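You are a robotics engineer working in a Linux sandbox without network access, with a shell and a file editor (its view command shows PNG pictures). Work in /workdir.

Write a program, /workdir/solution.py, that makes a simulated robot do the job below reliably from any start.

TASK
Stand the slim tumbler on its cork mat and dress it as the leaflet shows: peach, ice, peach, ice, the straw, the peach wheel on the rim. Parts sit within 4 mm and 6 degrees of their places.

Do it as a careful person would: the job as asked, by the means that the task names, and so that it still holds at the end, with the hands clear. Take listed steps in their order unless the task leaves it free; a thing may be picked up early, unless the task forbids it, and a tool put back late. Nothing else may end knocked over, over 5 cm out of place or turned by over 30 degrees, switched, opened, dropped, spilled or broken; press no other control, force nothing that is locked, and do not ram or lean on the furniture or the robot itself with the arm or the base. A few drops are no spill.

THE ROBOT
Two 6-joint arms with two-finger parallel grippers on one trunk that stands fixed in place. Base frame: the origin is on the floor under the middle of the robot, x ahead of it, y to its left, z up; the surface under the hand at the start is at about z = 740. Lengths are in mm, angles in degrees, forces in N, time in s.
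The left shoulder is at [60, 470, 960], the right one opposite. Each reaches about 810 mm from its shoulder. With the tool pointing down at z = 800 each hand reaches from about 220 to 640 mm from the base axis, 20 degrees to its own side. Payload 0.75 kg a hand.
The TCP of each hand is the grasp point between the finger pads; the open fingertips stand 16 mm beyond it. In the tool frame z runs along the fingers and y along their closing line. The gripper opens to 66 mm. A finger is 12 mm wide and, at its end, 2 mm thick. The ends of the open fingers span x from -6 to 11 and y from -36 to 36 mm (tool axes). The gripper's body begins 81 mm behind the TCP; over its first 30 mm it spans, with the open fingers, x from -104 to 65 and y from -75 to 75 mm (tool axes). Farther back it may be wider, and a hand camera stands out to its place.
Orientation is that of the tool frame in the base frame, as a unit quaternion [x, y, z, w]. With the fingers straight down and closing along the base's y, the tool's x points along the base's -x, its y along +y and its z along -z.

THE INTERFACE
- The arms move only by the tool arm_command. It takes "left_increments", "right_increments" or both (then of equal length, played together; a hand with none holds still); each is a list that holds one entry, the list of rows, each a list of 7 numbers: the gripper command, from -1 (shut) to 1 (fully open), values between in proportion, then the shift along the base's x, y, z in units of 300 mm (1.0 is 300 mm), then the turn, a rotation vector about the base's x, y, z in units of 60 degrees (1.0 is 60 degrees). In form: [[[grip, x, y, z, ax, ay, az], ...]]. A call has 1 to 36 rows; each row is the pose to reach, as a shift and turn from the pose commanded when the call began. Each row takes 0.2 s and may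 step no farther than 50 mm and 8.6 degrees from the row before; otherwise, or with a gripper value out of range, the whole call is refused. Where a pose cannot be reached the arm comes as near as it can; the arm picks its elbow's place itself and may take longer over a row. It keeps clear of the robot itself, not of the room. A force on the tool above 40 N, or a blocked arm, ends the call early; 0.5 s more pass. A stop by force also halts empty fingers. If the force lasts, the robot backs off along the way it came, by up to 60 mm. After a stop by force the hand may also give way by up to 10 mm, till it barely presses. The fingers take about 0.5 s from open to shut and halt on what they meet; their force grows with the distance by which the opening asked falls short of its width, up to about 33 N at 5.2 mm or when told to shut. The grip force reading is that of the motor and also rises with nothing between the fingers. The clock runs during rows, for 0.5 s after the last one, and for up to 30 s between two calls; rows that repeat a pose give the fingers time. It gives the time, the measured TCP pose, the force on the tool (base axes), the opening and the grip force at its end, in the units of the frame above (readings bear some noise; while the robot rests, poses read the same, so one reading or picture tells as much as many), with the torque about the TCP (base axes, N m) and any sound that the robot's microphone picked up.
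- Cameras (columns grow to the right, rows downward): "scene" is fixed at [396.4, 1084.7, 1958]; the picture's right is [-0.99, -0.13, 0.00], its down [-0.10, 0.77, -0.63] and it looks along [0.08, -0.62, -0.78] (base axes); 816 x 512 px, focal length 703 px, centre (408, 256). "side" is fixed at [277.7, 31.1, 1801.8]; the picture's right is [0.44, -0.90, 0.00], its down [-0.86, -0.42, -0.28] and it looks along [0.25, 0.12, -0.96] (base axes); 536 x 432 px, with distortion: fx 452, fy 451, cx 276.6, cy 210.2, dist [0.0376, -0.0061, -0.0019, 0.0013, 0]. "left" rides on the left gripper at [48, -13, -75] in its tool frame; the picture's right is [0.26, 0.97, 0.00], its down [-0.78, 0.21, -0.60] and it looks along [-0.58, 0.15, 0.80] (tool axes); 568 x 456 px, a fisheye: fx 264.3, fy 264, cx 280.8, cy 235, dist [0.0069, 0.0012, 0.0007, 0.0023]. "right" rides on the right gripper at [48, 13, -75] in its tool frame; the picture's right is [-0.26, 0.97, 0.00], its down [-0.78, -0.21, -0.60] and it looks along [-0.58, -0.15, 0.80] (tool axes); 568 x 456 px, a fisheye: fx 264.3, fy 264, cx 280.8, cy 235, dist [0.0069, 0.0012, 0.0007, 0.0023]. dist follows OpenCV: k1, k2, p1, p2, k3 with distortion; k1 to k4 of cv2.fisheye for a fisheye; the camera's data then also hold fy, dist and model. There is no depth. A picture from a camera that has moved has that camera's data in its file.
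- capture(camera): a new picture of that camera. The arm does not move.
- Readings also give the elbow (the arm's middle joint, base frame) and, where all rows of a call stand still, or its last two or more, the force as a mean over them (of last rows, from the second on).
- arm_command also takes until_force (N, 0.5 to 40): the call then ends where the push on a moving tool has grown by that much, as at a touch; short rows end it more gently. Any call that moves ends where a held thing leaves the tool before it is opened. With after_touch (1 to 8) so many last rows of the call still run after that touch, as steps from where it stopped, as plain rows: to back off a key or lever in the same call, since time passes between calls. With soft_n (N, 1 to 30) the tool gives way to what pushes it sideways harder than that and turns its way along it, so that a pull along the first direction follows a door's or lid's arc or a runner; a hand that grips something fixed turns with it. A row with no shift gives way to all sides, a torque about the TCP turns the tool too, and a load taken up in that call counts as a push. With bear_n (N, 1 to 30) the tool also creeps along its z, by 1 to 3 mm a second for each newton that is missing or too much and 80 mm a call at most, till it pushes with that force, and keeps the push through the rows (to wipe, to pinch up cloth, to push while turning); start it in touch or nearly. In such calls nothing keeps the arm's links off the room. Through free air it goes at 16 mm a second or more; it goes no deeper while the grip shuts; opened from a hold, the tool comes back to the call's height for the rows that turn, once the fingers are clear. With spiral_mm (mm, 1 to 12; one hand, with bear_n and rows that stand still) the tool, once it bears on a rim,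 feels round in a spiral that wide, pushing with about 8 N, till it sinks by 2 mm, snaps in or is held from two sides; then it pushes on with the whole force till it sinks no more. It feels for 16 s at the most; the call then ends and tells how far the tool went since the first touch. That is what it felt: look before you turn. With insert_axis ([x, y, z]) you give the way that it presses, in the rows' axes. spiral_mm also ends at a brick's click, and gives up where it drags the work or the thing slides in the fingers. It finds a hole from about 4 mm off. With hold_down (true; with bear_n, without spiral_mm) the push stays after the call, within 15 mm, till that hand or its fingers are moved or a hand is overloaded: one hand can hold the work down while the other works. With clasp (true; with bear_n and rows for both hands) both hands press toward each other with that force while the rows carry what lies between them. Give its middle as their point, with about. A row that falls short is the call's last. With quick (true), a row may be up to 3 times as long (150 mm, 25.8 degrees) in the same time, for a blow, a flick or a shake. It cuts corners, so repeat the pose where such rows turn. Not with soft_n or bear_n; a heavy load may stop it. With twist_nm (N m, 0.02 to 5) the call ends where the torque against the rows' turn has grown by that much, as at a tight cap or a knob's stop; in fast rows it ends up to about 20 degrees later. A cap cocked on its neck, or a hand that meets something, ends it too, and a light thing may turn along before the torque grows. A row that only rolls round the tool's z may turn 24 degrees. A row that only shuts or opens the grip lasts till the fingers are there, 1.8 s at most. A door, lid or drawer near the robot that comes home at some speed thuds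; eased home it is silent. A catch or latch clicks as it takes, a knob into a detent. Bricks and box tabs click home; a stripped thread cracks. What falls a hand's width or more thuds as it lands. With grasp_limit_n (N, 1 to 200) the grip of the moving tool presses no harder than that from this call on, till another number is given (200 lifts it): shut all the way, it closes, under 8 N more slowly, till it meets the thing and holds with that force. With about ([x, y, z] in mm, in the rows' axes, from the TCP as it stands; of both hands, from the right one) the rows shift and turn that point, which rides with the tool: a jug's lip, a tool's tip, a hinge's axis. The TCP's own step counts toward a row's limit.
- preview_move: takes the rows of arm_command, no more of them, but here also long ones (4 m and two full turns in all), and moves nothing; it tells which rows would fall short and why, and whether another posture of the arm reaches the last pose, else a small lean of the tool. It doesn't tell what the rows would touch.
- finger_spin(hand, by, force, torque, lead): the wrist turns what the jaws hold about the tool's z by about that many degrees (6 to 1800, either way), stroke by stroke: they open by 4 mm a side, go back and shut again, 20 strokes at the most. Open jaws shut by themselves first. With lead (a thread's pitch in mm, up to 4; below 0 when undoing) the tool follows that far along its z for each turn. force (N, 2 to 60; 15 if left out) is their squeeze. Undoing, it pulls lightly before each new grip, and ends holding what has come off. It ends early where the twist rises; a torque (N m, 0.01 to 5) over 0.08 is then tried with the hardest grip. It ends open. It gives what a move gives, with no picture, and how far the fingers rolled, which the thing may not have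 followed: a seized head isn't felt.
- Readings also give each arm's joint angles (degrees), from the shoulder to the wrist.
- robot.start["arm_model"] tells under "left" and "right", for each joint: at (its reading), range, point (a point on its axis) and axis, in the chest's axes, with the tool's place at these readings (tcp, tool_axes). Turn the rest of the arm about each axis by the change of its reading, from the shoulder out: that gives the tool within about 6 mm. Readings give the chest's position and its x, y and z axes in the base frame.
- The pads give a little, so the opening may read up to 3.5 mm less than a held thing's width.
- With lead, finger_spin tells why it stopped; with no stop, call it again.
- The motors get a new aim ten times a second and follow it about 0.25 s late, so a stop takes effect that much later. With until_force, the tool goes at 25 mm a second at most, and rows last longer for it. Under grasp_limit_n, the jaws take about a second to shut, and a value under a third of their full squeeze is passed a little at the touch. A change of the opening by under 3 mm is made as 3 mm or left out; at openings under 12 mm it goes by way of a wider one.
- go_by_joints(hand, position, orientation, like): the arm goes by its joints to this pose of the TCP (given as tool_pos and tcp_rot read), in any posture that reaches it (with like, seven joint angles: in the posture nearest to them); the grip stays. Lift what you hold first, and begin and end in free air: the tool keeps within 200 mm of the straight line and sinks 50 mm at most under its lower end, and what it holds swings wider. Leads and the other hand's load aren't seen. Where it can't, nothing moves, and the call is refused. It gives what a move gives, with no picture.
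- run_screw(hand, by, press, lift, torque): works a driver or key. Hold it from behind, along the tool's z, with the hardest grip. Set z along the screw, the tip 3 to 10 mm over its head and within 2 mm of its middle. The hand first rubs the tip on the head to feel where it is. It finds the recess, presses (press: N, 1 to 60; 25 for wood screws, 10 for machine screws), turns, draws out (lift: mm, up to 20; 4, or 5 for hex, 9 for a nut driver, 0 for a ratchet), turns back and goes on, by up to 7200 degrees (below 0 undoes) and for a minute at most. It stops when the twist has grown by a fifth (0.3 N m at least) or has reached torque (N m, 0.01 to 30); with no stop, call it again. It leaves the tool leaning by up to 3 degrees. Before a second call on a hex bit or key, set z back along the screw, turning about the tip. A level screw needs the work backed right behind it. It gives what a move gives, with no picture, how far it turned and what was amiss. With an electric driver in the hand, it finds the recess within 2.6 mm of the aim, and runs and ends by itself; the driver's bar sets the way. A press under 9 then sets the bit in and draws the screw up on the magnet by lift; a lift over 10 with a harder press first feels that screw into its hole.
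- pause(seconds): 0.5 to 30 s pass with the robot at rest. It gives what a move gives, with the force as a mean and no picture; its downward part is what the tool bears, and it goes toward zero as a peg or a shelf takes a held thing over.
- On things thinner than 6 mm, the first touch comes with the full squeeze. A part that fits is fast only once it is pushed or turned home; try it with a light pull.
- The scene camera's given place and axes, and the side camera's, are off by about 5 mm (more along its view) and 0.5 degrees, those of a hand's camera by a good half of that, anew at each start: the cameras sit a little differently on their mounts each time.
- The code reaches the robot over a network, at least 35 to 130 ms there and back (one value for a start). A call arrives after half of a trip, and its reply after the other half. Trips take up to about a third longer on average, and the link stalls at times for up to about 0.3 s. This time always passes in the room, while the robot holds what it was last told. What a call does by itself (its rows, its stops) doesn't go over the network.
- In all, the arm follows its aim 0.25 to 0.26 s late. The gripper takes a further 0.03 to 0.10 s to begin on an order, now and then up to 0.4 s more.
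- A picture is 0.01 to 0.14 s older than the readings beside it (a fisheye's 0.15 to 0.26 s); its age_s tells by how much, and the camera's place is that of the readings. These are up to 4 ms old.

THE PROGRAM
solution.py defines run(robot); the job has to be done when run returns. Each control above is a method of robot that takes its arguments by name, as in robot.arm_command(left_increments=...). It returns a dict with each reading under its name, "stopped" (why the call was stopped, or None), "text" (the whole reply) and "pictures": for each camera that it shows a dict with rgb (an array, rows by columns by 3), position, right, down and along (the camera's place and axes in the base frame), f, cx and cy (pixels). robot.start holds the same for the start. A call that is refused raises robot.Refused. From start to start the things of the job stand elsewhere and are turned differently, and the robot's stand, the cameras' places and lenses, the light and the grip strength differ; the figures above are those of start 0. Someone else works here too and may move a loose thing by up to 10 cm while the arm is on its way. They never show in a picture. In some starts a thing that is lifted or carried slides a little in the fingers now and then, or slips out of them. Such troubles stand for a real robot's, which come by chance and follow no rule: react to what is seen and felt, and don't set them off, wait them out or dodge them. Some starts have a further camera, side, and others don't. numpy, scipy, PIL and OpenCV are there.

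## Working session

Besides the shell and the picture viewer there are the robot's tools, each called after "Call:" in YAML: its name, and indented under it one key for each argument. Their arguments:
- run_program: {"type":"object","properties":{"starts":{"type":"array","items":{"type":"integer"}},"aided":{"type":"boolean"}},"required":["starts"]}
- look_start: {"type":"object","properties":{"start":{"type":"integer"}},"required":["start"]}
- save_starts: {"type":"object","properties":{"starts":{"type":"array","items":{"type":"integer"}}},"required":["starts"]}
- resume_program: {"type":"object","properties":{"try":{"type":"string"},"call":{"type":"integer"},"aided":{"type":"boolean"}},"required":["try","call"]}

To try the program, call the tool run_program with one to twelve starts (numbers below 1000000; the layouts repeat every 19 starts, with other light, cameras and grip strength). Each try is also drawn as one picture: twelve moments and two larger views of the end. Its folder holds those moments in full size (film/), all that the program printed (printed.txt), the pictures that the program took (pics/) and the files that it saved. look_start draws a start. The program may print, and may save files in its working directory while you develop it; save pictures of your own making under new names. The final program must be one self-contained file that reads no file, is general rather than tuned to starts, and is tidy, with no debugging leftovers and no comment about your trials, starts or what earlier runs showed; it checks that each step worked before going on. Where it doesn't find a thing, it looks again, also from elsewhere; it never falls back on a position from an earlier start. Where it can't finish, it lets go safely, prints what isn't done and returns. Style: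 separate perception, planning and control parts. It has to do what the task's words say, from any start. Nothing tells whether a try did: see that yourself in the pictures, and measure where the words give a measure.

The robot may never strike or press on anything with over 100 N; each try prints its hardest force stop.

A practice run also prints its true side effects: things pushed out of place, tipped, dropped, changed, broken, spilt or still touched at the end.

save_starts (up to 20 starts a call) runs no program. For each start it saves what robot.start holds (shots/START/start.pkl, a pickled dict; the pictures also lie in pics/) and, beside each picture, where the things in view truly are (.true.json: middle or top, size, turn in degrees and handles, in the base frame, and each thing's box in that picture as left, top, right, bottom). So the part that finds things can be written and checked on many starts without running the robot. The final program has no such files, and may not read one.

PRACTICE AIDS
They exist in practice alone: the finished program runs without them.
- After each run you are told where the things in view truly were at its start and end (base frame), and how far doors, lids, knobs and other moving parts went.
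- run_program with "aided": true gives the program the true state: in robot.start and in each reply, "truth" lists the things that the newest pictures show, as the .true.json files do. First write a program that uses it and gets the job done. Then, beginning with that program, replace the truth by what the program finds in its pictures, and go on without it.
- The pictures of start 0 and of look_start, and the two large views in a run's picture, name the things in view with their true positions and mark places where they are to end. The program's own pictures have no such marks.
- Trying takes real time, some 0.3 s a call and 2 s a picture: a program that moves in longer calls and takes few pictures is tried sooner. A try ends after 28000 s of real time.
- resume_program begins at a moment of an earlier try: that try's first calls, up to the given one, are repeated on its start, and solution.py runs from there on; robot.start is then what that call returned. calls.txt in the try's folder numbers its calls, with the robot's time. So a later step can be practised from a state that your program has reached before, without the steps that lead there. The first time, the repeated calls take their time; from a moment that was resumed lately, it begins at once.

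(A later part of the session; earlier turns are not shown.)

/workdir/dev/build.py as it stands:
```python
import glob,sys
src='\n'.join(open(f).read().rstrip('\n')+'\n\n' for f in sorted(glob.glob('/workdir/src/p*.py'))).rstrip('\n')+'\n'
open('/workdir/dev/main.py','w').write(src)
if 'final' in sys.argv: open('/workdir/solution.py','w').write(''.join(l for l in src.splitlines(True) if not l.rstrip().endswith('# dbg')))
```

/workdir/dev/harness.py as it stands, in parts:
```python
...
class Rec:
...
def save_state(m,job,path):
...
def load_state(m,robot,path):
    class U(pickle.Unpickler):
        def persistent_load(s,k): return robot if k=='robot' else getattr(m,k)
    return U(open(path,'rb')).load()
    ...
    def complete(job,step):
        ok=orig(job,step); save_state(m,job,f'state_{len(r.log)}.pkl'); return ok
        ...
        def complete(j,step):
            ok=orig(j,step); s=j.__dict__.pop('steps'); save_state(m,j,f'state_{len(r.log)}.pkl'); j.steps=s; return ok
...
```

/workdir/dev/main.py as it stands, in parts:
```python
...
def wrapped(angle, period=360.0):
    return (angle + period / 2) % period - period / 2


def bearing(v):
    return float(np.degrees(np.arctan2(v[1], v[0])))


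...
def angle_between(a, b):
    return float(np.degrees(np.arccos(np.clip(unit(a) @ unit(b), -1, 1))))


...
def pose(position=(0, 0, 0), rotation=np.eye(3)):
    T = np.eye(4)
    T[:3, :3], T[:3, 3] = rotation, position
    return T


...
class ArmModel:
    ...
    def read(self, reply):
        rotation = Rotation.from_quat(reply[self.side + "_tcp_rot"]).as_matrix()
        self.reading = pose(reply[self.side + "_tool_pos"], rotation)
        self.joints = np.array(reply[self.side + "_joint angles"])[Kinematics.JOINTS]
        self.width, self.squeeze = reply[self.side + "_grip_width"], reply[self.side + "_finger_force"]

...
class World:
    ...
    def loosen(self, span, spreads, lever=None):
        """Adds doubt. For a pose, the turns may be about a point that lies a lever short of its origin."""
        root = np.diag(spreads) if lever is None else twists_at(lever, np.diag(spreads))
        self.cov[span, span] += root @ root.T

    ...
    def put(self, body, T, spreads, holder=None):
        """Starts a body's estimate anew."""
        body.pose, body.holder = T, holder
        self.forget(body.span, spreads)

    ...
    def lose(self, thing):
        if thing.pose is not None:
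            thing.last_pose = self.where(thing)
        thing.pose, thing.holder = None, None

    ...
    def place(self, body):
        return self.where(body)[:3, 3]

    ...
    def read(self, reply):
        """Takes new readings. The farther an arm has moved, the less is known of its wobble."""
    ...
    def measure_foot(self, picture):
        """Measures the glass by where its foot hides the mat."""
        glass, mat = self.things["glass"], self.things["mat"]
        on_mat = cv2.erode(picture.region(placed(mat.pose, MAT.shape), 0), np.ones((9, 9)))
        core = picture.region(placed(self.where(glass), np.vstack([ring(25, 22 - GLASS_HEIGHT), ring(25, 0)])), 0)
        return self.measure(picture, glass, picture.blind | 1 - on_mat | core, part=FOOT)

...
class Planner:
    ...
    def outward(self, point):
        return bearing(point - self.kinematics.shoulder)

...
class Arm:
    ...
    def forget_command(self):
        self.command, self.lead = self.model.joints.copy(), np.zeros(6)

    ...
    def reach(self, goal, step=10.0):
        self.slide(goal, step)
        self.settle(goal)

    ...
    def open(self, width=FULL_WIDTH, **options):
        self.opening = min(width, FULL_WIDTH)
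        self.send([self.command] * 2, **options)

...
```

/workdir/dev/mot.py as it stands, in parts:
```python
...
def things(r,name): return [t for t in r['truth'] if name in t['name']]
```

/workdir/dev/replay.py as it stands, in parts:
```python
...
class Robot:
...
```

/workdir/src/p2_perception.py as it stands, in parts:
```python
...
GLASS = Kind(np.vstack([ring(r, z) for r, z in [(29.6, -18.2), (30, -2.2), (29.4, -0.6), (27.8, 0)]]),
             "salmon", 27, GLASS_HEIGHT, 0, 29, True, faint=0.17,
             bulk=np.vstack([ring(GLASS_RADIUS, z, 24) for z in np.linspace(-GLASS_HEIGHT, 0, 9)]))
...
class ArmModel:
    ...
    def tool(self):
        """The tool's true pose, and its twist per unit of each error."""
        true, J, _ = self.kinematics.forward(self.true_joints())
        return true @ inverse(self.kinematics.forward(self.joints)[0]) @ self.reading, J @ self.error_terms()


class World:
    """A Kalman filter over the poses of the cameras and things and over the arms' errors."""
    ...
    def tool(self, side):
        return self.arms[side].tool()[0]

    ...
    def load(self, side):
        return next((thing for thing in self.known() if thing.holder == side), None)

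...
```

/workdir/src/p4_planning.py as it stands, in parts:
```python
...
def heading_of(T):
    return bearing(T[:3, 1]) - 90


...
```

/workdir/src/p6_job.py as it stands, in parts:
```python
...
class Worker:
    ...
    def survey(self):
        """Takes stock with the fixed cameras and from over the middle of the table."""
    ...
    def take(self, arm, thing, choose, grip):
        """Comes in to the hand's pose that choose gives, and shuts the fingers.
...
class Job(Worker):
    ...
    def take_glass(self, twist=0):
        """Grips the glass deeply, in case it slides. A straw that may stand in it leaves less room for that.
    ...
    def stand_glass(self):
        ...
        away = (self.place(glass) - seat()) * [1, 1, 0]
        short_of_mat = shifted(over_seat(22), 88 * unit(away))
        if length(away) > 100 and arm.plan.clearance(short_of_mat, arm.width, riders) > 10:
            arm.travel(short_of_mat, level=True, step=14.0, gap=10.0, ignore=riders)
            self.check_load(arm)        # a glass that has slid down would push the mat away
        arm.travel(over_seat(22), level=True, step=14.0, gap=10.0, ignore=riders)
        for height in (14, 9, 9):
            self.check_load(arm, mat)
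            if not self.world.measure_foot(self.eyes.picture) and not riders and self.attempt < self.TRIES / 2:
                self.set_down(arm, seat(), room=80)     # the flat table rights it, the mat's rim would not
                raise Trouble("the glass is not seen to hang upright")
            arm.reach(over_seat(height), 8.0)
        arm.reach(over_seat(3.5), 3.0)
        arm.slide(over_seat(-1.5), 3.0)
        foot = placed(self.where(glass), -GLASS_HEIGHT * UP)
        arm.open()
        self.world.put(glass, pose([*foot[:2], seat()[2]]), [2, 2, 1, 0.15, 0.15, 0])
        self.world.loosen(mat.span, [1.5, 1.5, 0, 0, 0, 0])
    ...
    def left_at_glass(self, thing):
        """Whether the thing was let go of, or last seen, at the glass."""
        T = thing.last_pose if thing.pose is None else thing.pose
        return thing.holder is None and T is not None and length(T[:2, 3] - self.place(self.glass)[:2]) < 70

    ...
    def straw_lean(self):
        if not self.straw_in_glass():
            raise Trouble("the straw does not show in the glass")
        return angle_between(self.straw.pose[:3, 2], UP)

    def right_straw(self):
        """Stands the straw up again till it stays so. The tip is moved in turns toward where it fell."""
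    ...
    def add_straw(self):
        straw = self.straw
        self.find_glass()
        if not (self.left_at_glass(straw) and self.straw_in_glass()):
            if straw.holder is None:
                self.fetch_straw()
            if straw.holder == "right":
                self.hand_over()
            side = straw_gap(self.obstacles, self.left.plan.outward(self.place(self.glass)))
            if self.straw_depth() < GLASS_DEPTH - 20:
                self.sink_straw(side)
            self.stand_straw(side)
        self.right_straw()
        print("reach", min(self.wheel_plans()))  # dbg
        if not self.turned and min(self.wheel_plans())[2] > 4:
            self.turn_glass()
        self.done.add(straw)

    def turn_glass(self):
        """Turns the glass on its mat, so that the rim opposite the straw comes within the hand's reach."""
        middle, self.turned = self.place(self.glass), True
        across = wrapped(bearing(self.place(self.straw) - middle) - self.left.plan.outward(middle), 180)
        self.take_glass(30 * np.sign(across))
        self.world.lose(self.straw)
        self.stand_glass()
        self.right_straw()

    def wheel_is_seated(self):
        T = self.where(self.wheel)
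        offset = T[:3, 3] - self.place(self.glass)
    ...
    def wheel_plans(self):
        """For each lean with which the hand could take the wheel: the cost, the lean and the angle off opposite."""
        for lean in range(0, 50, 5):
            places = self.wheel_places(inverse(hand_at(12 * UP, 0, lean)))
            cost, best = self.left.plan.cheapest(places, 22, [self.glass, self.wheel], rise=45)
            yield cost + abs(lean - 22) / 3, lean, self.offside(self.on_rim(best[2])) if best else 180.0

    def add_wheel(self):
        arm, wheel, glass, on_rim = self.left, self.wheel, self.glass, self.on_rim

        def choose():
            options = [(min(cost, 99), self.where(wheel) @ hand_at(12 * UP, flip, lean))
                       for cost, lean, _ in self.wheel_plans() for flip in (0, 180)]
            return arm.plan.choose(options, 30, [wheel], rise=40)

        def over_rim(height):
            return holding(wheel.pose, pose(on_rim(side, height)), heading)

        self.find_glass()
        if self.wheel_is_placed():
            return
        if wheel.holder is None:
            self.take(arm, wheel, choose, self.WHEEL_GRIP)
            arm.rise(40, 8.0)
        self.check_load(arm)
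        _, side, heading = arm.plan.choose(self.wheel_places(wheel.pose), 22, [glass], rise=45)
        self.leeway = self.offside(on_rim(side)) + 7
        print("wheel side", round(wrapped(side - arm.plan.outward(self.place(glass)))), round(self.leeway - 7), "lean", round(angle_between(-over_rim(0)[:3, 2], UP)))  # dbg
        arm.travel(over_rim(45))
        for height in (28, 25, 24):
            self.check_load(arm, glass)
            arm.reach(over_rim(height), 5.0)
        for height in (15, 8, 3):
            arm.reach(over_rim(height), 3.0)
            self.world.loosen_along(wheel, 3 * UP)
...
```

```bash
cd /workdir && python - <<'EOF'
import sys; sys.path.insert(0,'dev'); from ed import *
sub(p6,'''        print("reach", min(self.wheel_plans()))  # dbg
        if not self.turned and min(self.wheel_plans())[2] > 4:
            self.turn_glass()
        self.done.add(straw)

    def turn_glass(self):
        """Turns the glass on its mat, so that the rim opposite the straw comes within the hand's reach."""
        middle, self.turned = self.place(self.glass), True
        across = wrapped(bearing(self.place(self.straw) - middle) - self.left.plan.outward(middle), 180)
        self.take_glass(30 * np.sign(across))
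        self.world.lose(self.straw)
        self.stand_glass()
        self.right_straw()
''','''        self.done.add(straw)
''')
sub(p6,'''    def add_wheel(self):
''','''    def turn_glass(self):
        """Turns the glass on its mat, so that the rim opposite the straw comes within the hand's reach."""
        middle, self.turned = self.place(self.glass), True
        across = wrapped(bearing(self.place(self.straw) - middle) - self.left.plan.outward(middle), 180)
        self.take_glass(30 * np.sign(across))
        self.world.lose(self.straw)
        self.stand_glass()
        self.right_straw()

    def add_wheel(self):
''')
sub(p6,'''        if wheel.holder is None:
            self.take(arm, wheel, choose, self.WHEEL_GRIP)
''','''        if wheel.holder is None:
            print("reach", min(self.wheel_plans()))  # dbg
            if not (self.turned or self.left_at_glass(wheel)) and min(self.wheel_plans())[2] > 4:
                self.turn_glass()
            self.take(arm, wheel, choose, self.WHEEL_GRIP)
''')
EOF
python dev/build.py
cat > dev/x_t132.py <<'EOF'
import harness, numpy as np
def save(r):
    import main as m
    job=m.Job(r); job.survey(); job.complete(job.stand_glass)
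    harness.save_state(m,job,'/workdir/dev/t132.pkl')
def go(r):
    import main as m
    job=harness.load_state(m,r,'/workdir/dev/t132.pkl'); W=job.world; W.read(r.start)
    for a in job.arms.values(): a.forget_command()
    for n in job.PIECES: W.lose(job.things[n]); job.done.add(job.things[n])
    job.filled=122; g=job.glass
    W.loosen(g.span,[2,2,0,0,0,0])
    W.put(job.straw,m.pose(job.place(g)+[0,20,-20]),[1,1,1,1,1,1]); W.lose(job.straw); job.done.add(job.straw)
    print('lean',job.straw_lean(), (job.place(job.straw)-job.place(g)).round(1))
    steps=job.steps; job.steps=lambda:steps()[8:]
    job.run()
EOF
cat > solution.py <<'EOF'
import sys; sys.path.insert(0,'/workdir/dev')
import harness, x_t132
def run(robot): harness.run(robot,x_t132.save)
EOF
grep -n "note_inside\|def spot_straw_in_glass" -A14 src/p3_eyes.py | sed -n 1,60p
```

```text
114:        self.note_inside()
115-        return shifted(T, -rim)
116-
117:    def note_inside(self):
118-        """Keeps the last picture, which looks down into the glass, to tell a new piece by."""
119-        self.last_inside = self.picture, self.world.place(self.world.things["glass"])
120-
121:    def spot_straw_in_glass(self, straw):
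122-        """Searches the last picture, which looks down into the glass, for the straw that stands in it."""
123-        rim, wall = self.world.place(self.world.things["glass"]), GLASS_BORE - STRAW_RADIUS
124-        stances = itertools.product((wall, wall - 3), wall - np.arange(0, 9, 2), range(-45, 46, 2))
125-        ends = [(ring(low, -GLASS_DEPTH, 180), np.roll(ring(high, 0, 180), twist, axis=0))
126-                for low, high, twist in stances]
127-        tips, tops = (rim + np.vstack(points) for points in zip(*ends))
128-        axes = unit(tops - tips)
129-        along = STRAW_LENGTH - np.arange(2, 5 * STRIPE_PITCH, 2.0)
130-        scores = abs(self.picture.stripes(tips, axes, along))
131-        likely = np.argsort(-scores)[:600]
132-        tips, axes = tips[likely], axes[likely]
133-        across = unit(np.cross(axes, self.picture.eye - tips))
134-        best = np.argmax(sum(abs(self.picture.stripes(tips + k * across, axes, along)) for k in (-2.5, 0, 2.5)))
135-        T = pose(tips[best] + STRAW_LENGTH / 2 * axes[best], turn_onto(UP, axes[best]))
```

Call:
run_program:
  starts: [132]
  aided: true

```text
start 132: the program ran to its end; ended at 187 s after 169 calls; force stops 0; side effects: none; picture: runs/134_start132/film.png
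truly, at the start (base frame, mm): rimmed cork mat middle [580.0, 237.0, 745.0], turned -85.0 degrees; slim sugared tumbler middle [715.0, 357.0, 820.0], turned -101.0 degrees; peach piece middle [406.0, 132.0, 764.0], turned -76.0 degrees; ice block middle [571.0, 638.0, 760.0], turned -93.0 degrees; peach piece middle [458.0, 89.0, 764.0], turned -96.0 degrees; ice block middle [560.0, 580.0, 760.0], turned -107.0 degrees; peach wheel middle [435.0, 28.0, 786.0], turned -88.0 degrees; striped straw middle [494.0, -111.0, 841.0], turned -79.0 degrees; garnish board middle [434.0, 78.0, 761.0], turned -88.0 degrees; wooden straw stand middle [491.0, -110.0, 765.0], turned -79.0 degrees; steel ice pan middle [568.0, 610.0, 746.0], turned -101.0 degrees
truly, at the end (base frame, mm): rimmed cork mat middle [581.0, 237.0, 745.0], turned -85.0 degrees; slim sugared tumbler middle [581.0, 236.0, 825.0], turned -119.0 degrees; peach piece middle [406.0, 132.0, 764.0], turned -76.0 degrees; ice block middle [571.0, 638.0, 760.0], turned -93.0 degrees; peach piece middle [458.0, 89.0, 764.0], turned -96.0 degrees; ice block middle [560.0, 580.0, 760.0], turned -107.0 degrees; peach wheel middle [435.0, 28.0, 786.0], turned -88.0 degrees; striped straw middle [494.0, -111.0, 841.0], turned -79.0 degrees; garnish board middle [434.0, 78.0, 761.0], turned -88.0 degrees; leaflet middle [867.0, 157.0, 873.0], turned -105.0 degrees; peach cube middle [349.0, -549.0, 753.0], turned -105.0 degrees; cocktail cherry middle [396.0, -561.0, 753.0], turned -78.0 degrees; wooden straw stand middle [491.0, -110.0, 765.0], turned -79.0 degrees; square fruit dish middle [366.0, -579.0, 746.0], turned -105.0 degrees; peach cube middle [383.0, -609.0, 753.0], turned -87.0 degrees; steel ice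 pan middle [568.0, 610.0, 746.0], turned -101.0 degrees
[30] Trying again, as the glass is not seen to hang upright.
[56] Trying again, as the glass is not seen to hang upright.
[95] Trying again, as the glass is not in the middle of its mat.
[130] Trying again, as the glass is not in the middle of its mat.
calls 169 pics 46 cpu 9
```

```bash
cd /workdir && cat runs/134_start132/dbg.txt | cut -c1-200; grep -n "def measure_foot" -A48 src/p2_perception.py
```

```text
[17] took glass off [-0.4  0.3  0.5] width 57.8
[30] Trying again, as the glass is not seen to hang upright.
[43] took glass off [0.1 0.5 0.2] width 57.8
[56] Trying again, as the glass is not seen to hang upright.
[69] took glass off [-0.3 -0.6 -0.5] width 57.5
[95] glass offset [ 2.6 -2.4 -0.3]
[95] Trying again, as the glass is not in the middle of its mat.
[109] took glass off [ 0.4 -0.3 -0.9] width 57.5
[130] glass offset [ 2.6 -1.5 -0.1]
[130] Trying again, as the glass is not in the middle of its mat.
[147] took glass off [-0.2 -0.1 -1.2] width 57.5
[169] glass offset [ 1.2 -1.2 -0.1]
614:    def measure_foot(self, picture):
615-        """Measures the glass by where its foot hides the mat."""
616-        glass, mat = self.things["glass"], self.things["mat"]
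617-        on_mat = cv2.erode(picture.region(placed(mat.pose, MAT.shape), 0), np.ones((9, 9)))
618-        core = picture.region(placed(self.where(glass), np.vstack([ring(25, 22 - GLASS_HEIGHT), ring(25, 0)])), 0)
619-        return self.measure(picture, glass, picture.blind | 1 - on_mat | core, part=FOOT)
620-
621-    def calibrate_mount(self, picture):
622-        """Finds how a hand's camera sits from where it shows the fingertips."""
623-        side = picture.camera
624-        width = self.arms[side].width
625-        prior = self.cov.copy()
626-        for search, sign in itertools.product((True, False), (-1, 1)):
627-            if sign < 0:
628-                self.cov = prior.copy()
629-            tip = Body("fingertip", Kind(finger_part(width, sign, 0), "dark", 60), None)
630-            tip.pose, tip.holder = np.eye(4), side
631-            hidden = picture.field.copy()
632-            picture.pose = self.where(self.cameras[side])
633-            picture.cover(hidden, placed(self.tool(side), finger_part(width, sign, 1)), 2)
634-            if not self.measure(picture, tip, hidden, search):
635-                return False
636-        return True
637-
638-
639-# ======================================================================================
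640-# Perception: searching
641-# ======================================================================================
642-
643-WORK_AREA = ((240.0, -300.0), (820.0, 820.0))
644-
645-
646-def around(point, reach):
647-    return np.maximum(point[:2] - reach, WORK_AREA[0]), np.minimum(point[:2] + reach, WORK_AREA[1])
648-
649-
650-def blobs(picture, kind, z, area, hidden, count):
651-    """The likeliest places at height z for a blob of this kind."""
652-    cell = 2.0
653-    grid = np.stack(np.meshgrid(*(np.arange(a - 80, b + 80, cell) for a, b in zip(*area)), [z], indexing="ij"), -1)
654-    grid = grid[:, :, 0]
655-    uv = picture.pixels(grid).astype(np.float32)
656-    seen = (nearest(hidden, uv) == 0).astype(np.float32)
657-    shown = cv2.remap(picture.shown(kind), uv[..., 0], uv[..., 1], cv2.INTER_LINEAR) * seen
658-    r = np.hypot(*np.meshgrid(*[np.arange(-60, 61) * cell] * 2)) / kind.radius
659-    inside, outside = (abs(r - 0.95) < 0.15, abs(r - 1.5) < 0.2) if kind is GLASS else (r < 0.9, abs(r - 1.4) < 0.25)
660-
661-    def mean(region):
662-        weights = region.astype(np.float32) / region.sum()
```

```bash
cd /workdir && ls runs/134_start132/pics | head -60 | tr '\n' ' '; cat dev/pics.py
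```

```text
000_left.json 000_left.png 000_right.json 000_right.png 000_scene.json 000_scene.png 000_side.json 000_side.png 004_left.json 004_left.png 007_left.json 007_left.png 009_left.json 009_left.png 015_left.json 015_left.png 018_left.json 018_left.png 023_left.json 023_left.png 026_left.json 026_left.png 028_left.json 028_left.png 039_left.json 039_left.png 042_left.json 042_left.png 046_left.json 046_left.png 050_left.json 050_left.png 055_left.json 055_left.png 057_left.json 057_left.png 060_left.json 060_left.png 071_left.json 071_left.png 073_left.json 073_left.png 076_left.json 076_left.png 081_left.json 081_left.png 086_left.json 086_left.png 088_left.json 088_left.png 091_left.json 091_left.png 095_left.json 095_left.png 101_left.json 101_left.png 112_left.json 112_left.png 114_left.json 114_left.png """pics.py RUNFOLDER FROM TO [cams] [cols] -> tmp/a.png"""
import cv2,glob,sys,numpy as np
a=sys.argv; cams=a[4].split(',') if len(a)>4 else ['left','right']; cols=int(a[5]) if len(a)>5 else 5
fs=[f for f in sorted(glob.glob(f'/workdir/runs/{a[1]}/pics/*.png')) if int(a[2])<=int(f.split('/')[-1][:3])<=int(a[3]) and any(c in f.split('/')[-1] for c in cams)]
w=1700//cols; ims=[]
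for f in fs:
    im=cv2.resize(cv2.imread(f),(w,w*4//5),interpolation=cv2.INTER_AREA); cv2.putText(im,f.split('/')[-1][:-4],(5,20),0,0.6,(0,255,0),2); ims.append(im)
print(len(ims))
while len(ims)%cols: ims.append(np.zeros_like(ims[0]))
cv2.imwrite('/workdir/tmp/a.png',np.vstack([np.hstack(ims[i:i+cols]) for i in range(0,len(ims),cols)]))
```

```bash
cd /workdir && python dev/pics.py 134_start132 22 100 left 5; cat dev/replay.py; grep -n "    def measure(self" -A62 src/p2_perception.py
```

```text
18
"""replay.py RUN [cur] : replays a run; import and use play(run) for snapshots"""
import sys; sys.path.insert(0,'/workdir/dev')
import importlib.util, pickle, copy, glob, numpy as np, traceback
class End(BaseException): pass
class Robot:
    class Refused(Exception): pass
    def __init__(s,start,log): s.start,s.log,s.k=start,log,0; s.truth=start.get('truth')
    def __getattr__(s,name):
        def call(**kw):
            if s.k>=len(s.log): raise End
            n,k0,rep=s.log[s.k]
            while name=='capture' and n!='capture':
                if not isinstance(rep,tuple): s.world.read(rep); s.last=rep
                s.k+=1
                if s.k>=len(s.log): raise End
                n,k0,rep=s.log[s.k]
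            if name!='capture' and n=='capture': return dict(s.last,stopped=None)
            if k0.get('camera')!=kw.get('camera'): print('DIVERGED at',s.k,n,name); raise End
            if name!='capture': s.last=rep
            s.k+=1
            if isinstance(rep,tuple): raise s.Refused(rep[1])
            if name=='capture': s.truth=rep.get('truth')
            return rep
        return call
def folder(run):
    a=str(run).split('/'); return glob.glob(f'/workdir/runs/{int(a[0]):03d}_'+(f'start{a[1]}' if len(a)>1 else '*'))[0]
def load(run,cur=False):
    d=folder(run)
    if cur: import main as m
    else:
        sp=importlib.util.spec_from_file_location('main',d+'/main_used.py'); m=importlib.util.module_from_spec(sp); sys.modules['main']=m; sp.loader.exec_module(m)
    return m,pickle.load(open(d+'/log.pkl','rb'))
def play(run,cur=False,quiet=True,hook=None):
    """returns list of dict(k,pic,before,after,seen,truth) for each observe"""
    m,(st,log)=load(run,cur); r=Robot(st,log); S=[]
    m.print=(lambda *a,**k:None) if quiet else (lambda *a,**k:print(f'[{r.k}]',*a,**k))
    orig=m.World.observe
    def cp(w): return copy.deepcopy(w,{id(t.kind):t.kind for t in w.things.values()})
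    def obs(w,pic,things,*a,**kw):
        b=cp(w); seen=orig(w,pic,things,*a,**kw); p=copy.copy(pic); p.channels={}
        S.append(dict(k=r.k,pic=p,before=b,after=cp(w),seen={t.name:v for t,v in seen.items()},truth=r.truth))
        return seen
    m.World.observe=obs; init=m.World.__init__
    def ini(w,*a): init(w,*a); r.world=w
    m.World.__init__=ini
    if hook: hook(m,r)
    try:
        import os,harness
        ns={}; src=open(folder(run)+'/solution.py').read(); ls=harness.load_state
        def ls2(*a): j=ls(*a); r.world=j.world; r.last=st; return j
        if 'def entry(' in src:
            exec(src,ns); harness.load_state=ls2; ns['print']=m.print
            try: ns['entry'](r)
            finally: harness.load_state=ls
        elif '.stage(' in src:
            hr,ss=harness.run,harness.save_state; harness.run=lambda robot,entry:entry(robot); harness.save_state=lambda *a:None; r.log_=r.log
            try: exec(src,ns); ns['run'](r)
            finally: harness.run,harness.save_state=hr,ss
        elif os.path.exists(folder(run)+'/resume.txt'):
            path,first,last=eval(open(folder(run)+'/resume.txt').read()); job=harness.load_state(m,r,path); r.world=job.world; r.last=st
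            steps=job.steps; job.steps=lambda:steps()[first:last]; job.run()
        else: m.run(r)
    except End: pass
    except Exception as e: print('EXC',repr(e)); quiet or traceback.print_exc()
    m.World.observe=orig; m.World.__init__=init; del m.print
    return m,S,log
534:    def measure(self, picture, thing, hidden=None, search=True, part=None):
535-        """Fits a thing, or a part of it, to the picture and, if it fits, corrects the estimate.
536-
537-        Returns True if it was seen, False if it is missing, and None if the picture does not tell.
538-        """
539-        camera = self.cameras[picture.camera]
540-        picture.pose, T = self.where(camera), self.where(thing)
541-        H = self.sensitivity(thing, T[:3, 3]) - self.sensitivity(camera, T[:3, 3])
542-        variances, axes = np.linalg.eigh(H @ self.cov @ H.T)
543-        spreads = np.sqrt(np.maximum(variances, 1e-8))
544-        if thing.kind is STRAW and self.inside("glass", placed(T, STRAW.bulk)).any():
545-            if thing.holder is not None:
546-                return None
547-            part = STRAW_END
548-        hidden = self.hidden(picture, thing, T) if hidden is None else hidden
549-        fit = thing.fit = match(picture, part or thing.kind, T, axes * spreads, hidden, search)
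550-        if fit.visible < 0.35 * thing.kind.share:
551-            return None
552-        if fit.values @ fit.values > 36:
553-            return None if part is STRAW_END else False
554-        if fit.support < 0.5:
555-            washed_out = thing.kind.channel == "warm" and picture.clipped_part(placed(T, thing.kind.shape)) > 0.4
556-            return None if part is STRAW_END or washed_out or fit.contrast > thing.kind.faint else False
557-        gain = self.cov @ H.T @ axes / spreads
558-        self.correct(gain @ fit.values)
559-        self.cov -= gain @ (np.eye(6) - fit.covariance) @ gain.T
560-        picture.pose = self.where(camera)
561-        if thing.kind is STRAW and picture.scale_at(placed(T, -STRAW_TIP)) > 1.2:
562-            self.measure_top(picture, thing, hidden)
563-        return True
564-
565-    def measure_top(self, picture, straw, hidden):
566-        """Corrects the estimate by where the straw's top shows, of which its outline tells little."""
567-        camera, T = self.cameras[picture.camera], self.where(straw)
568-        top, axis = placed(T, -STRAW_TIP), T[:3, 2]
569-        beyond = picture.straw_end(top, axis, hidden)
570-        if beyond is not None:
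571-            ray = unit(top - picture.eye)
572-            sideways = axis - (axis @ ray) * ray
573-            h = unit(sideways) @ (self.sensitivity(straw, top) - self.sensitivity(camera, top))[:3]
574-            variance = h @ self.cov @ h + ((1 + 8 / picture.scale_at(top) ** 2) * length(sideways)) ** 2 + 0.1
575-            offset, gain = beyond * length(sideways), self.cov @ h / variance
576-            print("  end", picture.camera, 1, beyond, round(offset, 1), round(variance ** 0.5, 1))  # dbg
577-            if offset ** 2 < 16 * variance:
578-                self.correct(gain * offset)
579-                self.cov -= np.outer(gain, gain) * variance
580-                picture.pose = self.where(camera)
581-
582-    def observe(self, picture, things):
583-        """Measures the things. If several large ones are missing at once, it tries whether the arm was misjudged."""
584-        def count(seen, verdict):
585-            return sum(seen[thing] is verdict for thing in large)
586-
587-        large = [thing for thing in things if thing.kind in (MAT, BOARD, PAN, STAND)]
588-        before = self.snapshot()
589-        seen = self.measure_all(picture, things)
590-        if picture.camera in SIDES and count(seen, False) > 1:
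591-            arm, after = self.arms[picture.camera], self.snapshot()
592-            self.restore(*before)
593-            self.forget(arm.span, ArmModel.SPREADS)
594-            arm.errors[:] = 0
595-            large.sort(key=lambda thing: length(self.place(thing) - picture.eye))
596-            anew = self.measure_all(picture, large + [thing for thing in things if thing not in large])
```

View /workdir/tmp/a.png

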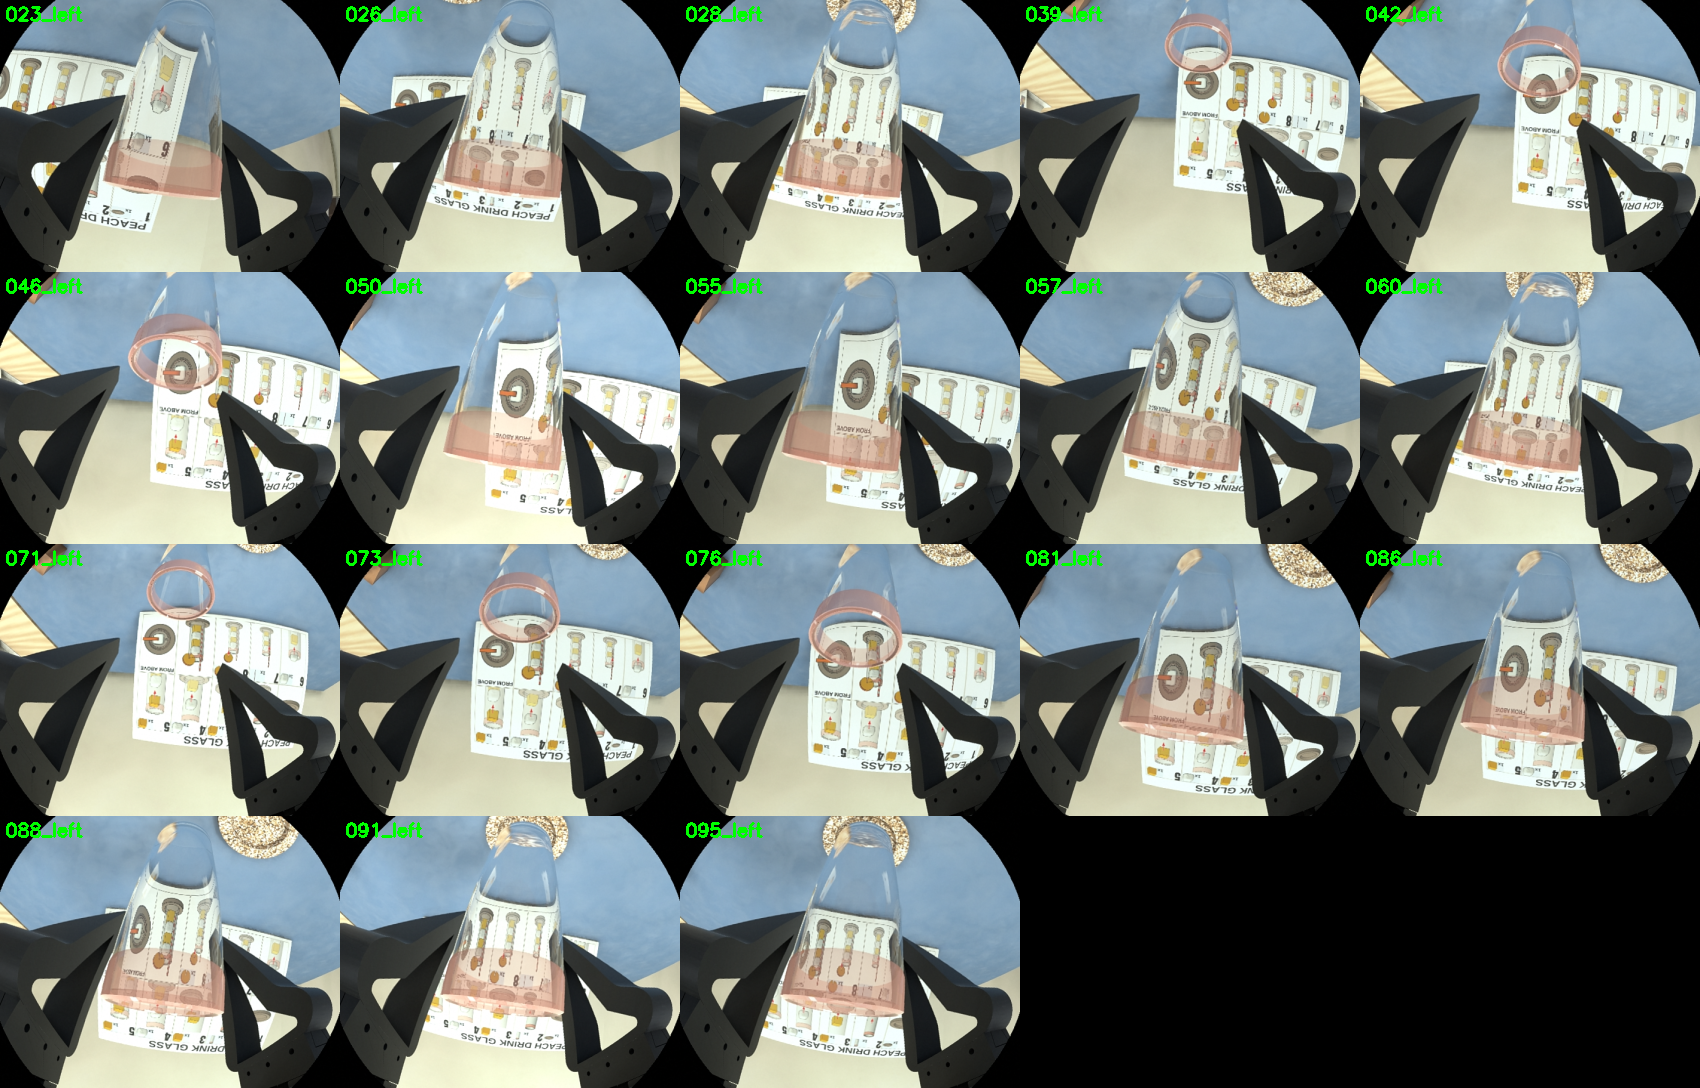

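```bash
cd /workdir && cat > dev/o_foot.py <<'EOF'
import sys; sys.path.insert(0,'/workdir/dev')
import replay, numpy as np, pickle
np.set_printoptions(precision=1,suppress=True,linewidth=190)
def hook(m,r):
    orig=m.World.measure_foot
    def mf(w,pic):
        g=w.things['glass']; res=orig(w,pic)
        print(r.k,'held' if g.holder else 'free',res,'vis',round(g.fit.visible,2),'sup',round(g.fit.support,2),'lean',round(m.angle_between(-w.tool('left')[:3,2],m.UP)),'off',(w.place(g)-w.place(w.things['mat']))[:2])
        return res
    m.World.measure_foot=mf
    print('share',m.GLASS.share,m.GLASS.faint)
import os
run=sys.argv[1]
m,(st,log)=replay.load(run); r=replay.Robot(st,log); m.print=lambda *a,**k:None
init=m.World.__init__
def ini(w,*a): init(w,*a); r.world=w
m.World.__init__=ini; hook(m,r)
try:
    job=m.Job(r); job.survey(); job.complete(job.stand_glass)
except replay.End: pass
EOF
python dev/o_foot.py 134; grep -n "^FOOT" -B1 -A3 src/p2_perception.py
```

```text
share 1.0 0.17
23 held None vis 0.25 sup 0.54 lean 38 off [ 1.7 -0.8]
49 held None vis 0.31 sup 0.76 lean 37 off [-0.5  0.1]
75 held True vis 0.46 sup 0.71 lean 30 off [ 1.8 -1.6]
79 held True vis 0.55 sup 0.72 lean 29 off [ 1.5 -0.4]
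84 held True vis 0.57 sup 0.72 lean 29 off [ 1.6 -1. ]
93 free True vis 0.51 sup 0.55 lean 30 off [ 3.  -2.4]
95 free None vis 0.25 sup 0.44 lean 30 off [ 2.6 -2.4]
113 held True vis 0.51 sup 0.75 lean 19 off [ 0.6 -1. ]
116 held True vis 0.54 sup 0.69 lean 20 off [ 2.1 -0.4]
121 held True vis 0.59 sup 0.65 lean 19 off [ 1.3 -0.2]
128 free True vis 0.6 sup 0.65 lean 20 off [ 2.6 -1.5]
130 free True vis 0.56 sup 0.87 lean 20 off [ 2.6 -1.5]
151 held True vis 0.5 sup 0.75 lean 20 off [1.8 1.2]
154 held True vis 0.55 sup 0.7 lean 19 off [ 1.4 -0.4]
157 held True vis 0.57 sup 0.66 lean 20 off [ 2.1 -0.7]
167 free True vis 0.58 sup 0.69 lean 20 off [ 1.4 -1.2]
169 free True vis 0.56 sup 0.82 lean 20 off [ 1.2 -1.2]
36-             bulk=np.vstack([ring(GLASS_RADIUS, z, 24) for z in np.linspace(-GLASS_HEIGHT, 0, 9)]))
37:FOOT = Kind(np.vstack([ring(GLASS_RADIUS, z - GLASS_HEIGHT) for z in (0, 35)]), "cool", 35)  # the glass's, on the mat
38-BOARD = Kind(np.vstack([rounded_rectangle(169.3, 109.3, 3, z) for z in (-10, 0)]), "warm", 35, 10, 180, 66)
39-PAN = Kind(np.vstack([rounded_rectangle(142, 91.5, 12, -0.7), rounded_rectangle(120, 70, 11, -12)]),
40-           "warm", 25, 12, 180, 55)
```

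```bash
cd /workdir && python - <<'EOF'
import sys; sys.path.insert(0,'dev'); from ed import *
sub(p6,'''            if not self.world.measure_foot(self.eyes.picture) and not riders and self.attempt < self.TRIES / 2:
''','''            astray = self.world.measure_foot(self.eyes.picture) is False or glass.fit.support < 0.5
            if astray and not riders and self.attempt < self.TRIES / 2:
''')
EOF
python dev/build.py
cat > solution.py <<'EOF'
import sys; sys.path.insert(0,'/workdir/dev')
import harness, x_t132
def run(robot): harness.run(robot,x_t132.go)
EOF
```

```text
(no output)
```

Call:
resume_program:
  try: "129_start132"
  call: 483
  aided: true

```text
start 132: the program ran to its end; ended at 837 s after 168 calls; force stops 0; side effects: none; picture: runs/135_start132/film.png
truly, at the start (base frame, mm): rimmed cork mat middle [580.0, 237.0, 745.0], turned -85.0 degrees; slim sugared tumbler middle [715.0, 357.0, 820.0], turned -101.0 degrees; peach piece middle [406.0, 132.0, 764.0], turned -76.0 degrees; ice block middle [571.0, 638.0, 760.0], turned -93.0 degrees; peach piece middle [458.0, 89.0, 764.0], turned -96.0 degrees; ice block middle [560.0, 580.0, 760.0], turned -107.0 degrees; peach wheel middle [435.0, 28.0, 786.0], turned -88.0 degrees; striped straw middle [494.0, -111.0, 841.0], turned -79.0 degrees; garnish board middle [434.0, 78.0, 761.0], turned -88.0 degrees; wooden straw stand middle [491.0, -110.0, 765.0], turned -79.0 degrees; steel ice pan middle [568.0, 610.0, 746.0], turned -101.0 degrees
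truly, at the end (base frame, mm): rimmed cork mat middle [581.0, 237.0, 745.0], turned -85.0 degrees; slim sugared tumbler middle [583.0, 237.0, 825.0], turned -146.0 degrees; peach piece middle [585.0, 231.0, 831.0], turned 94.0 degrees; ice block middle [579.0, 231.0, 862.0], turned -137.0 degrees; peach piece middle [580.0, 230.0, 773.0], turned -40.0 degrees; ice block middle [578.0, 240.0, 803.0], turned -121.0 degrees; peach wheel middle [583.0, 209.0, 909.0], turned -91.0 degrees; striped straw middle [588.0, 255.0, 854.0], turned -37.0 degrees; peach cube middle [349.0, -549.0, 753.0], turned -105.0 degrees; cocktail cherry middle [396.0, -561.0, 753.0], turned -78.0 degrees; steel ice pan middle [568.0, 610.0, 746.0], turned -101.0 degrees; wooden straw stand middle [491.0, -110.0, 765.0], turned -79.0 degrees; square fruit dish middle [366.0, -579.0, 746.0], turned -105.0 degrees; peach cube middle [383.0, -609.0, 753.0], turned -87.0 degrees
lean 1.0179355411852395 [  9.   18.1 -50.9]
[37] Trying again, as the glass is not in the middle of its mat.
calls 168 pics 45 cpu 20
```

```bash
cd /workdir && cut -c1-170 runs/135_start132/dbg.txt; python dev/pics.py 135_start132 0 560 left 5
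```

```text
[2] straw in glass 0.27 0.3 [  9.1  21.1 -51. ]
[2]   end left 1 -6.75 -3.9 3.7
[4] lean 1.0 0.52
[6] offside 8.9 7.0
[6] reach (np.float64(24.09020834932034), 35, 5.999999999999886)
[18] took glass off [-0.9  0.4 -0.9] width 57.5
[37] glass offset [ 2.4 -0.8  0.3]
[37] Trying again, as the glass is not in the middle of its mat.
[39] straw in glass 0.24 6.1 [  4.8  18.5 -51.5]
[41]   end left 1 11.75 5.4 1.0
[41] lean 6.1 0.75
[41] offside 19.5 7.0
[41] reach (np.float64(30.542064862395755), 20, 12.000000000000057)
[45] prime 15.5
[57] pinch 9.85 9.7 1.1
[65] took wheel off [ 0.4 -0.7  0.7] width 9.7
[67] wheel side -67 15 lean 20
[86]   wheel 15 13.7 [ 8.2 -0.3 24.1] 0.59 0.9
[88]   wheel 8 8.2 [ 8.2 -0.3 23.9] 0.58 0.89
[91]   wheel 3 3.3 [ 8.6 -0.3 24.1] 0.58 0.92
[101] wheel seat 27.9 2.0 -3.4 3.6
[103] straw in glass 0.24 7.6 [  1.6  18.2 -51.8]
[105]   end left 1 5.25 2.8 1.1
[105] lean 8.0 0.76
[107] straw in glass 0.27 9.2 [ -1.6  19.9 -52.2]
[109]   end left 1 0.75 0.4 1.3
[109] lean 9.6 0.79
[111]   end left 1 -0.75 -0.5 3.1
[112] prime 15.8
[114] prime 16.4
[116] prime 15.8
[118] prime 16.4
[120] prime 16.0
[122] prime 15.8
[124] prime 15.5
[126]   end left 1 -0.25 -0.2 2.5
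[129]   end left 1 -0.25 -0.2 2.1
[132]   end left 1 -0.25 -0.2 1.8
[134] pinch 5.85 5.7 1.1
[136] took straw off [-0.3 -0.6 -0.1] width 5.7
[137] load straw 0.33
[137] stand 63 -36 50
[139] load straw 0.33
[152] load straw 0.32
[157] straw in glass 0.25 2.4 [  6.9  20.7 -51.1]
[157]   end left 1 -4.75 -2.4 3.0
[159]   end left 1 0.25 0.1 0.9
[159] lean 1.9 0.65
[162] straw in glass 0.28 1.9 [  5.7  21.1 -51.1]
[162]   end left 1 -1.75 -1.0 2.7
[164]   end left 1 3.5 1.1 0.7
[164] lean 1.6 0.63
[164] offside 18.9 22.000000000000057
[164] wheel seat 27.3 2.8 -3.3 3.4
[164] glass offset [ 2.1 -1.   1.1]
12
```

View /workdir/runs/135_start132/film.png

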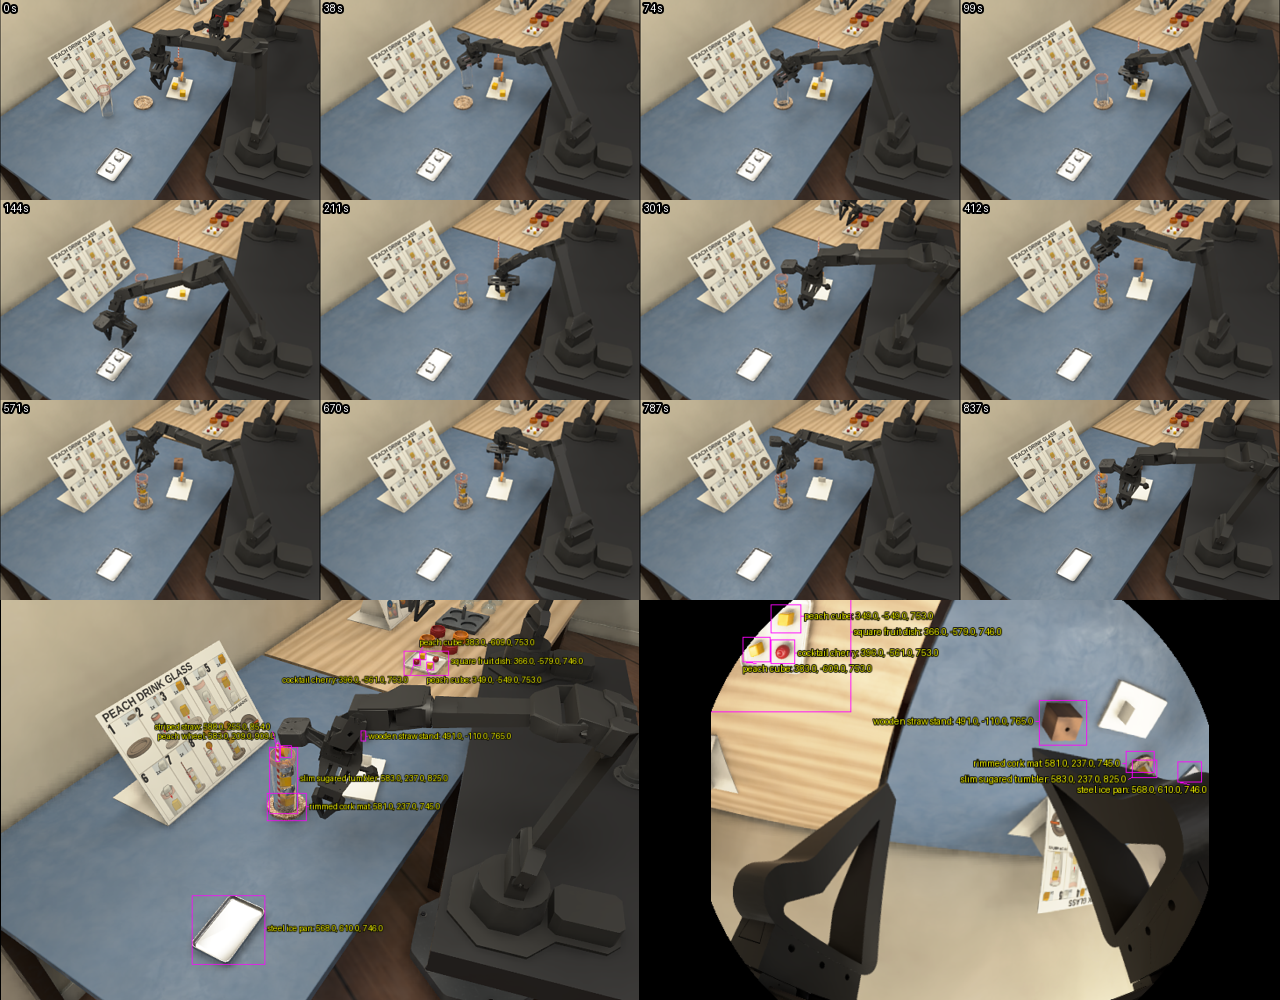

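```bash
cd /workdir && cat > dev/o_t.py <<'EOF'
import sys; sys.path.insert(0,'/workdir/dev')
import pickle, numpy as np, main as m, glob, re
from scipy.spatial.transform import Rotation as R
st,log=pickle.load(open('runs/135_start132/log.pkl','rb'))
for k in (0,1,16,17,18,19,25,30,32,33,34,36):
    n,kw,rep=log[k]; T=m.pose(rep['left_tool_pos'],R.from_quat(rep['left_tcp_rot']).as_matrix())
    g=[t for t in rep.get('truth',[]) if 'tumbler' in str(t)]
    print(k,n,round(m.heading_of(T)),round(m.angle_between(-T[:3,2],m.UP)),rep['left_grip_width'],str(g)[:150])
EOF
python dev/o_t.py; grep -h "\] gap" runs/*/dbg.txt | wc -l; grep -n "def strain" -A22 src/p4_planning.py;  grep -n "def cheapest" -A32 src/p4_planning.py
```

```text
0 arm_command 64 20 65.9 [{'name': 'slim sugared tumbler', 'centre': [581.0, 237.0, 825.0], 'size': [58.0, 58.0, 160.0], 'yaw': -116.0, 'tilt': 0, 'foot_top_z': [745.0, 905.0]
83
121:    def strain(self, T, stretch=False):
122-        """How awkward a pose is for the arm; infinite if it is out of reach. A stretch lowers the shoulder fully."""
123-        reach = length(self.wrist(T))
124-        if reach > self.LONGEST_REACH:
125-            return np.inf
126-        joints, (least, most) = self.posture(T), (self.kinematics.limits + [8, -8]).T
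127-        most[1] += 8 * stretch
128-        miss = length(twist_between(self.kinematics.forward(joints)[0], T))
129-        if miss > 0.5 or joints[4] < 12 or (joints < least).any() or (joints > most).any():
130-            return np.inf
131-        return max(reach - 555, 0) / 4 + max(30 - joints[4], 0) / 2 + max(abs(joints[5]) - 60, 0) / 30
132-
133-    def clearance(self, T, width, ignore=()):
134-        """The least gap that the hand and its load leave to the things and the table."""
135-        boxes, to_tool = hand_boxes(width), inverse(T)
136-        gaps = [placed(T, box_points(boxes, 1e3))[:, 2].min() - TABLE]
137-        loads = [placed(T @ thing.pose, thing.kind.bulk) for thing in self.world.known() if thing.holder == self.side]
138-        for thing in self.world.known():
139-            if thing not in ignore and thing.holder != self.side:
140-                at, bulk = self.world.where(thing), thing.kind.bulk
141-                gaps.append(distance_to_boxes(placed(to_tool @ at, bulk), boxes))
142-                bounds = np.array([[bulk.min(0), bulk.max(0)]])
143-                gaps += [distance_to_boxes(placed(inverse(at), load), bounds) for load in loads]
150:    def cheapest(self, options, width, ignore=(), rise=60.0, stretch=False):
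151-        """The full cost and the best of (cost, pose, ...) options that the hand can come down to from above."""
152-        best, best_cost = None, np.inf
153-        for option in sorted(options, key=lambda option: option[0]):
154-            cost, T = option[:2]
155-            if cost >= best_cost:
156-                break
157-            cost += max(self.strain(T, stretch), self.strain(shifted(T, rise * UP), stretch))
158-            if cost < best_cost:
159-                gap = min(self.clearance(shifted(T, dz * UP), width, ignore) for dz in (0, rise / 2, rise))
160-                cost += np.inf if gap < 2 else 2 * max(12 - gap, 0)
161-                if cost < best_cost:
162-                    best, best_cost = option, cost
163-        return best_cost, best
164-
165-    def choose(self, options, width, ignore=(), rise=60.0):
166-        """The best option, less its cost. The arm stretches only if it has to."""
167-        for stretch in (False, True):
168-            _, best = self.cheapest(options, width, ignore, rise, stretch)
169-            if best is not None:
170-                return best[1:] if len(best) > 2 else best[1]
171-        raise Trouble("no pose is in reach and clear")
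172-
173-    def line(self, joints, goal, step=26.0):
174-        """Joint steps that take the tool straight to the goal."""
175-        start = self.kinematics.forward(joints)[0]
176-        way = twist_between(start, goal)
177-        count = int(np.ceil(max(length(way[:3]) / step, length(way[3:]) / min(5.5, step / 2), 1)))
178-        path = []
179-        for k in range(1, count + 1):
180-            joints = self.kinematics.solve(nudged(start, way * k / count), joints)
181-            path.append(joints)
182-        return pathTraceback (most recent call last):
  File "/workdir/dev/o_t.py", line 6, in <module>
    n,kw,rep=log[k]; T=m.pose(rep['left_tool_pos'],R.from_quat(rep['left_tcp_rot']).as_matrix())
                              ~~~^^^^^^^^^^^^^^^^^
KeyError: 'left_tool_pos'
```

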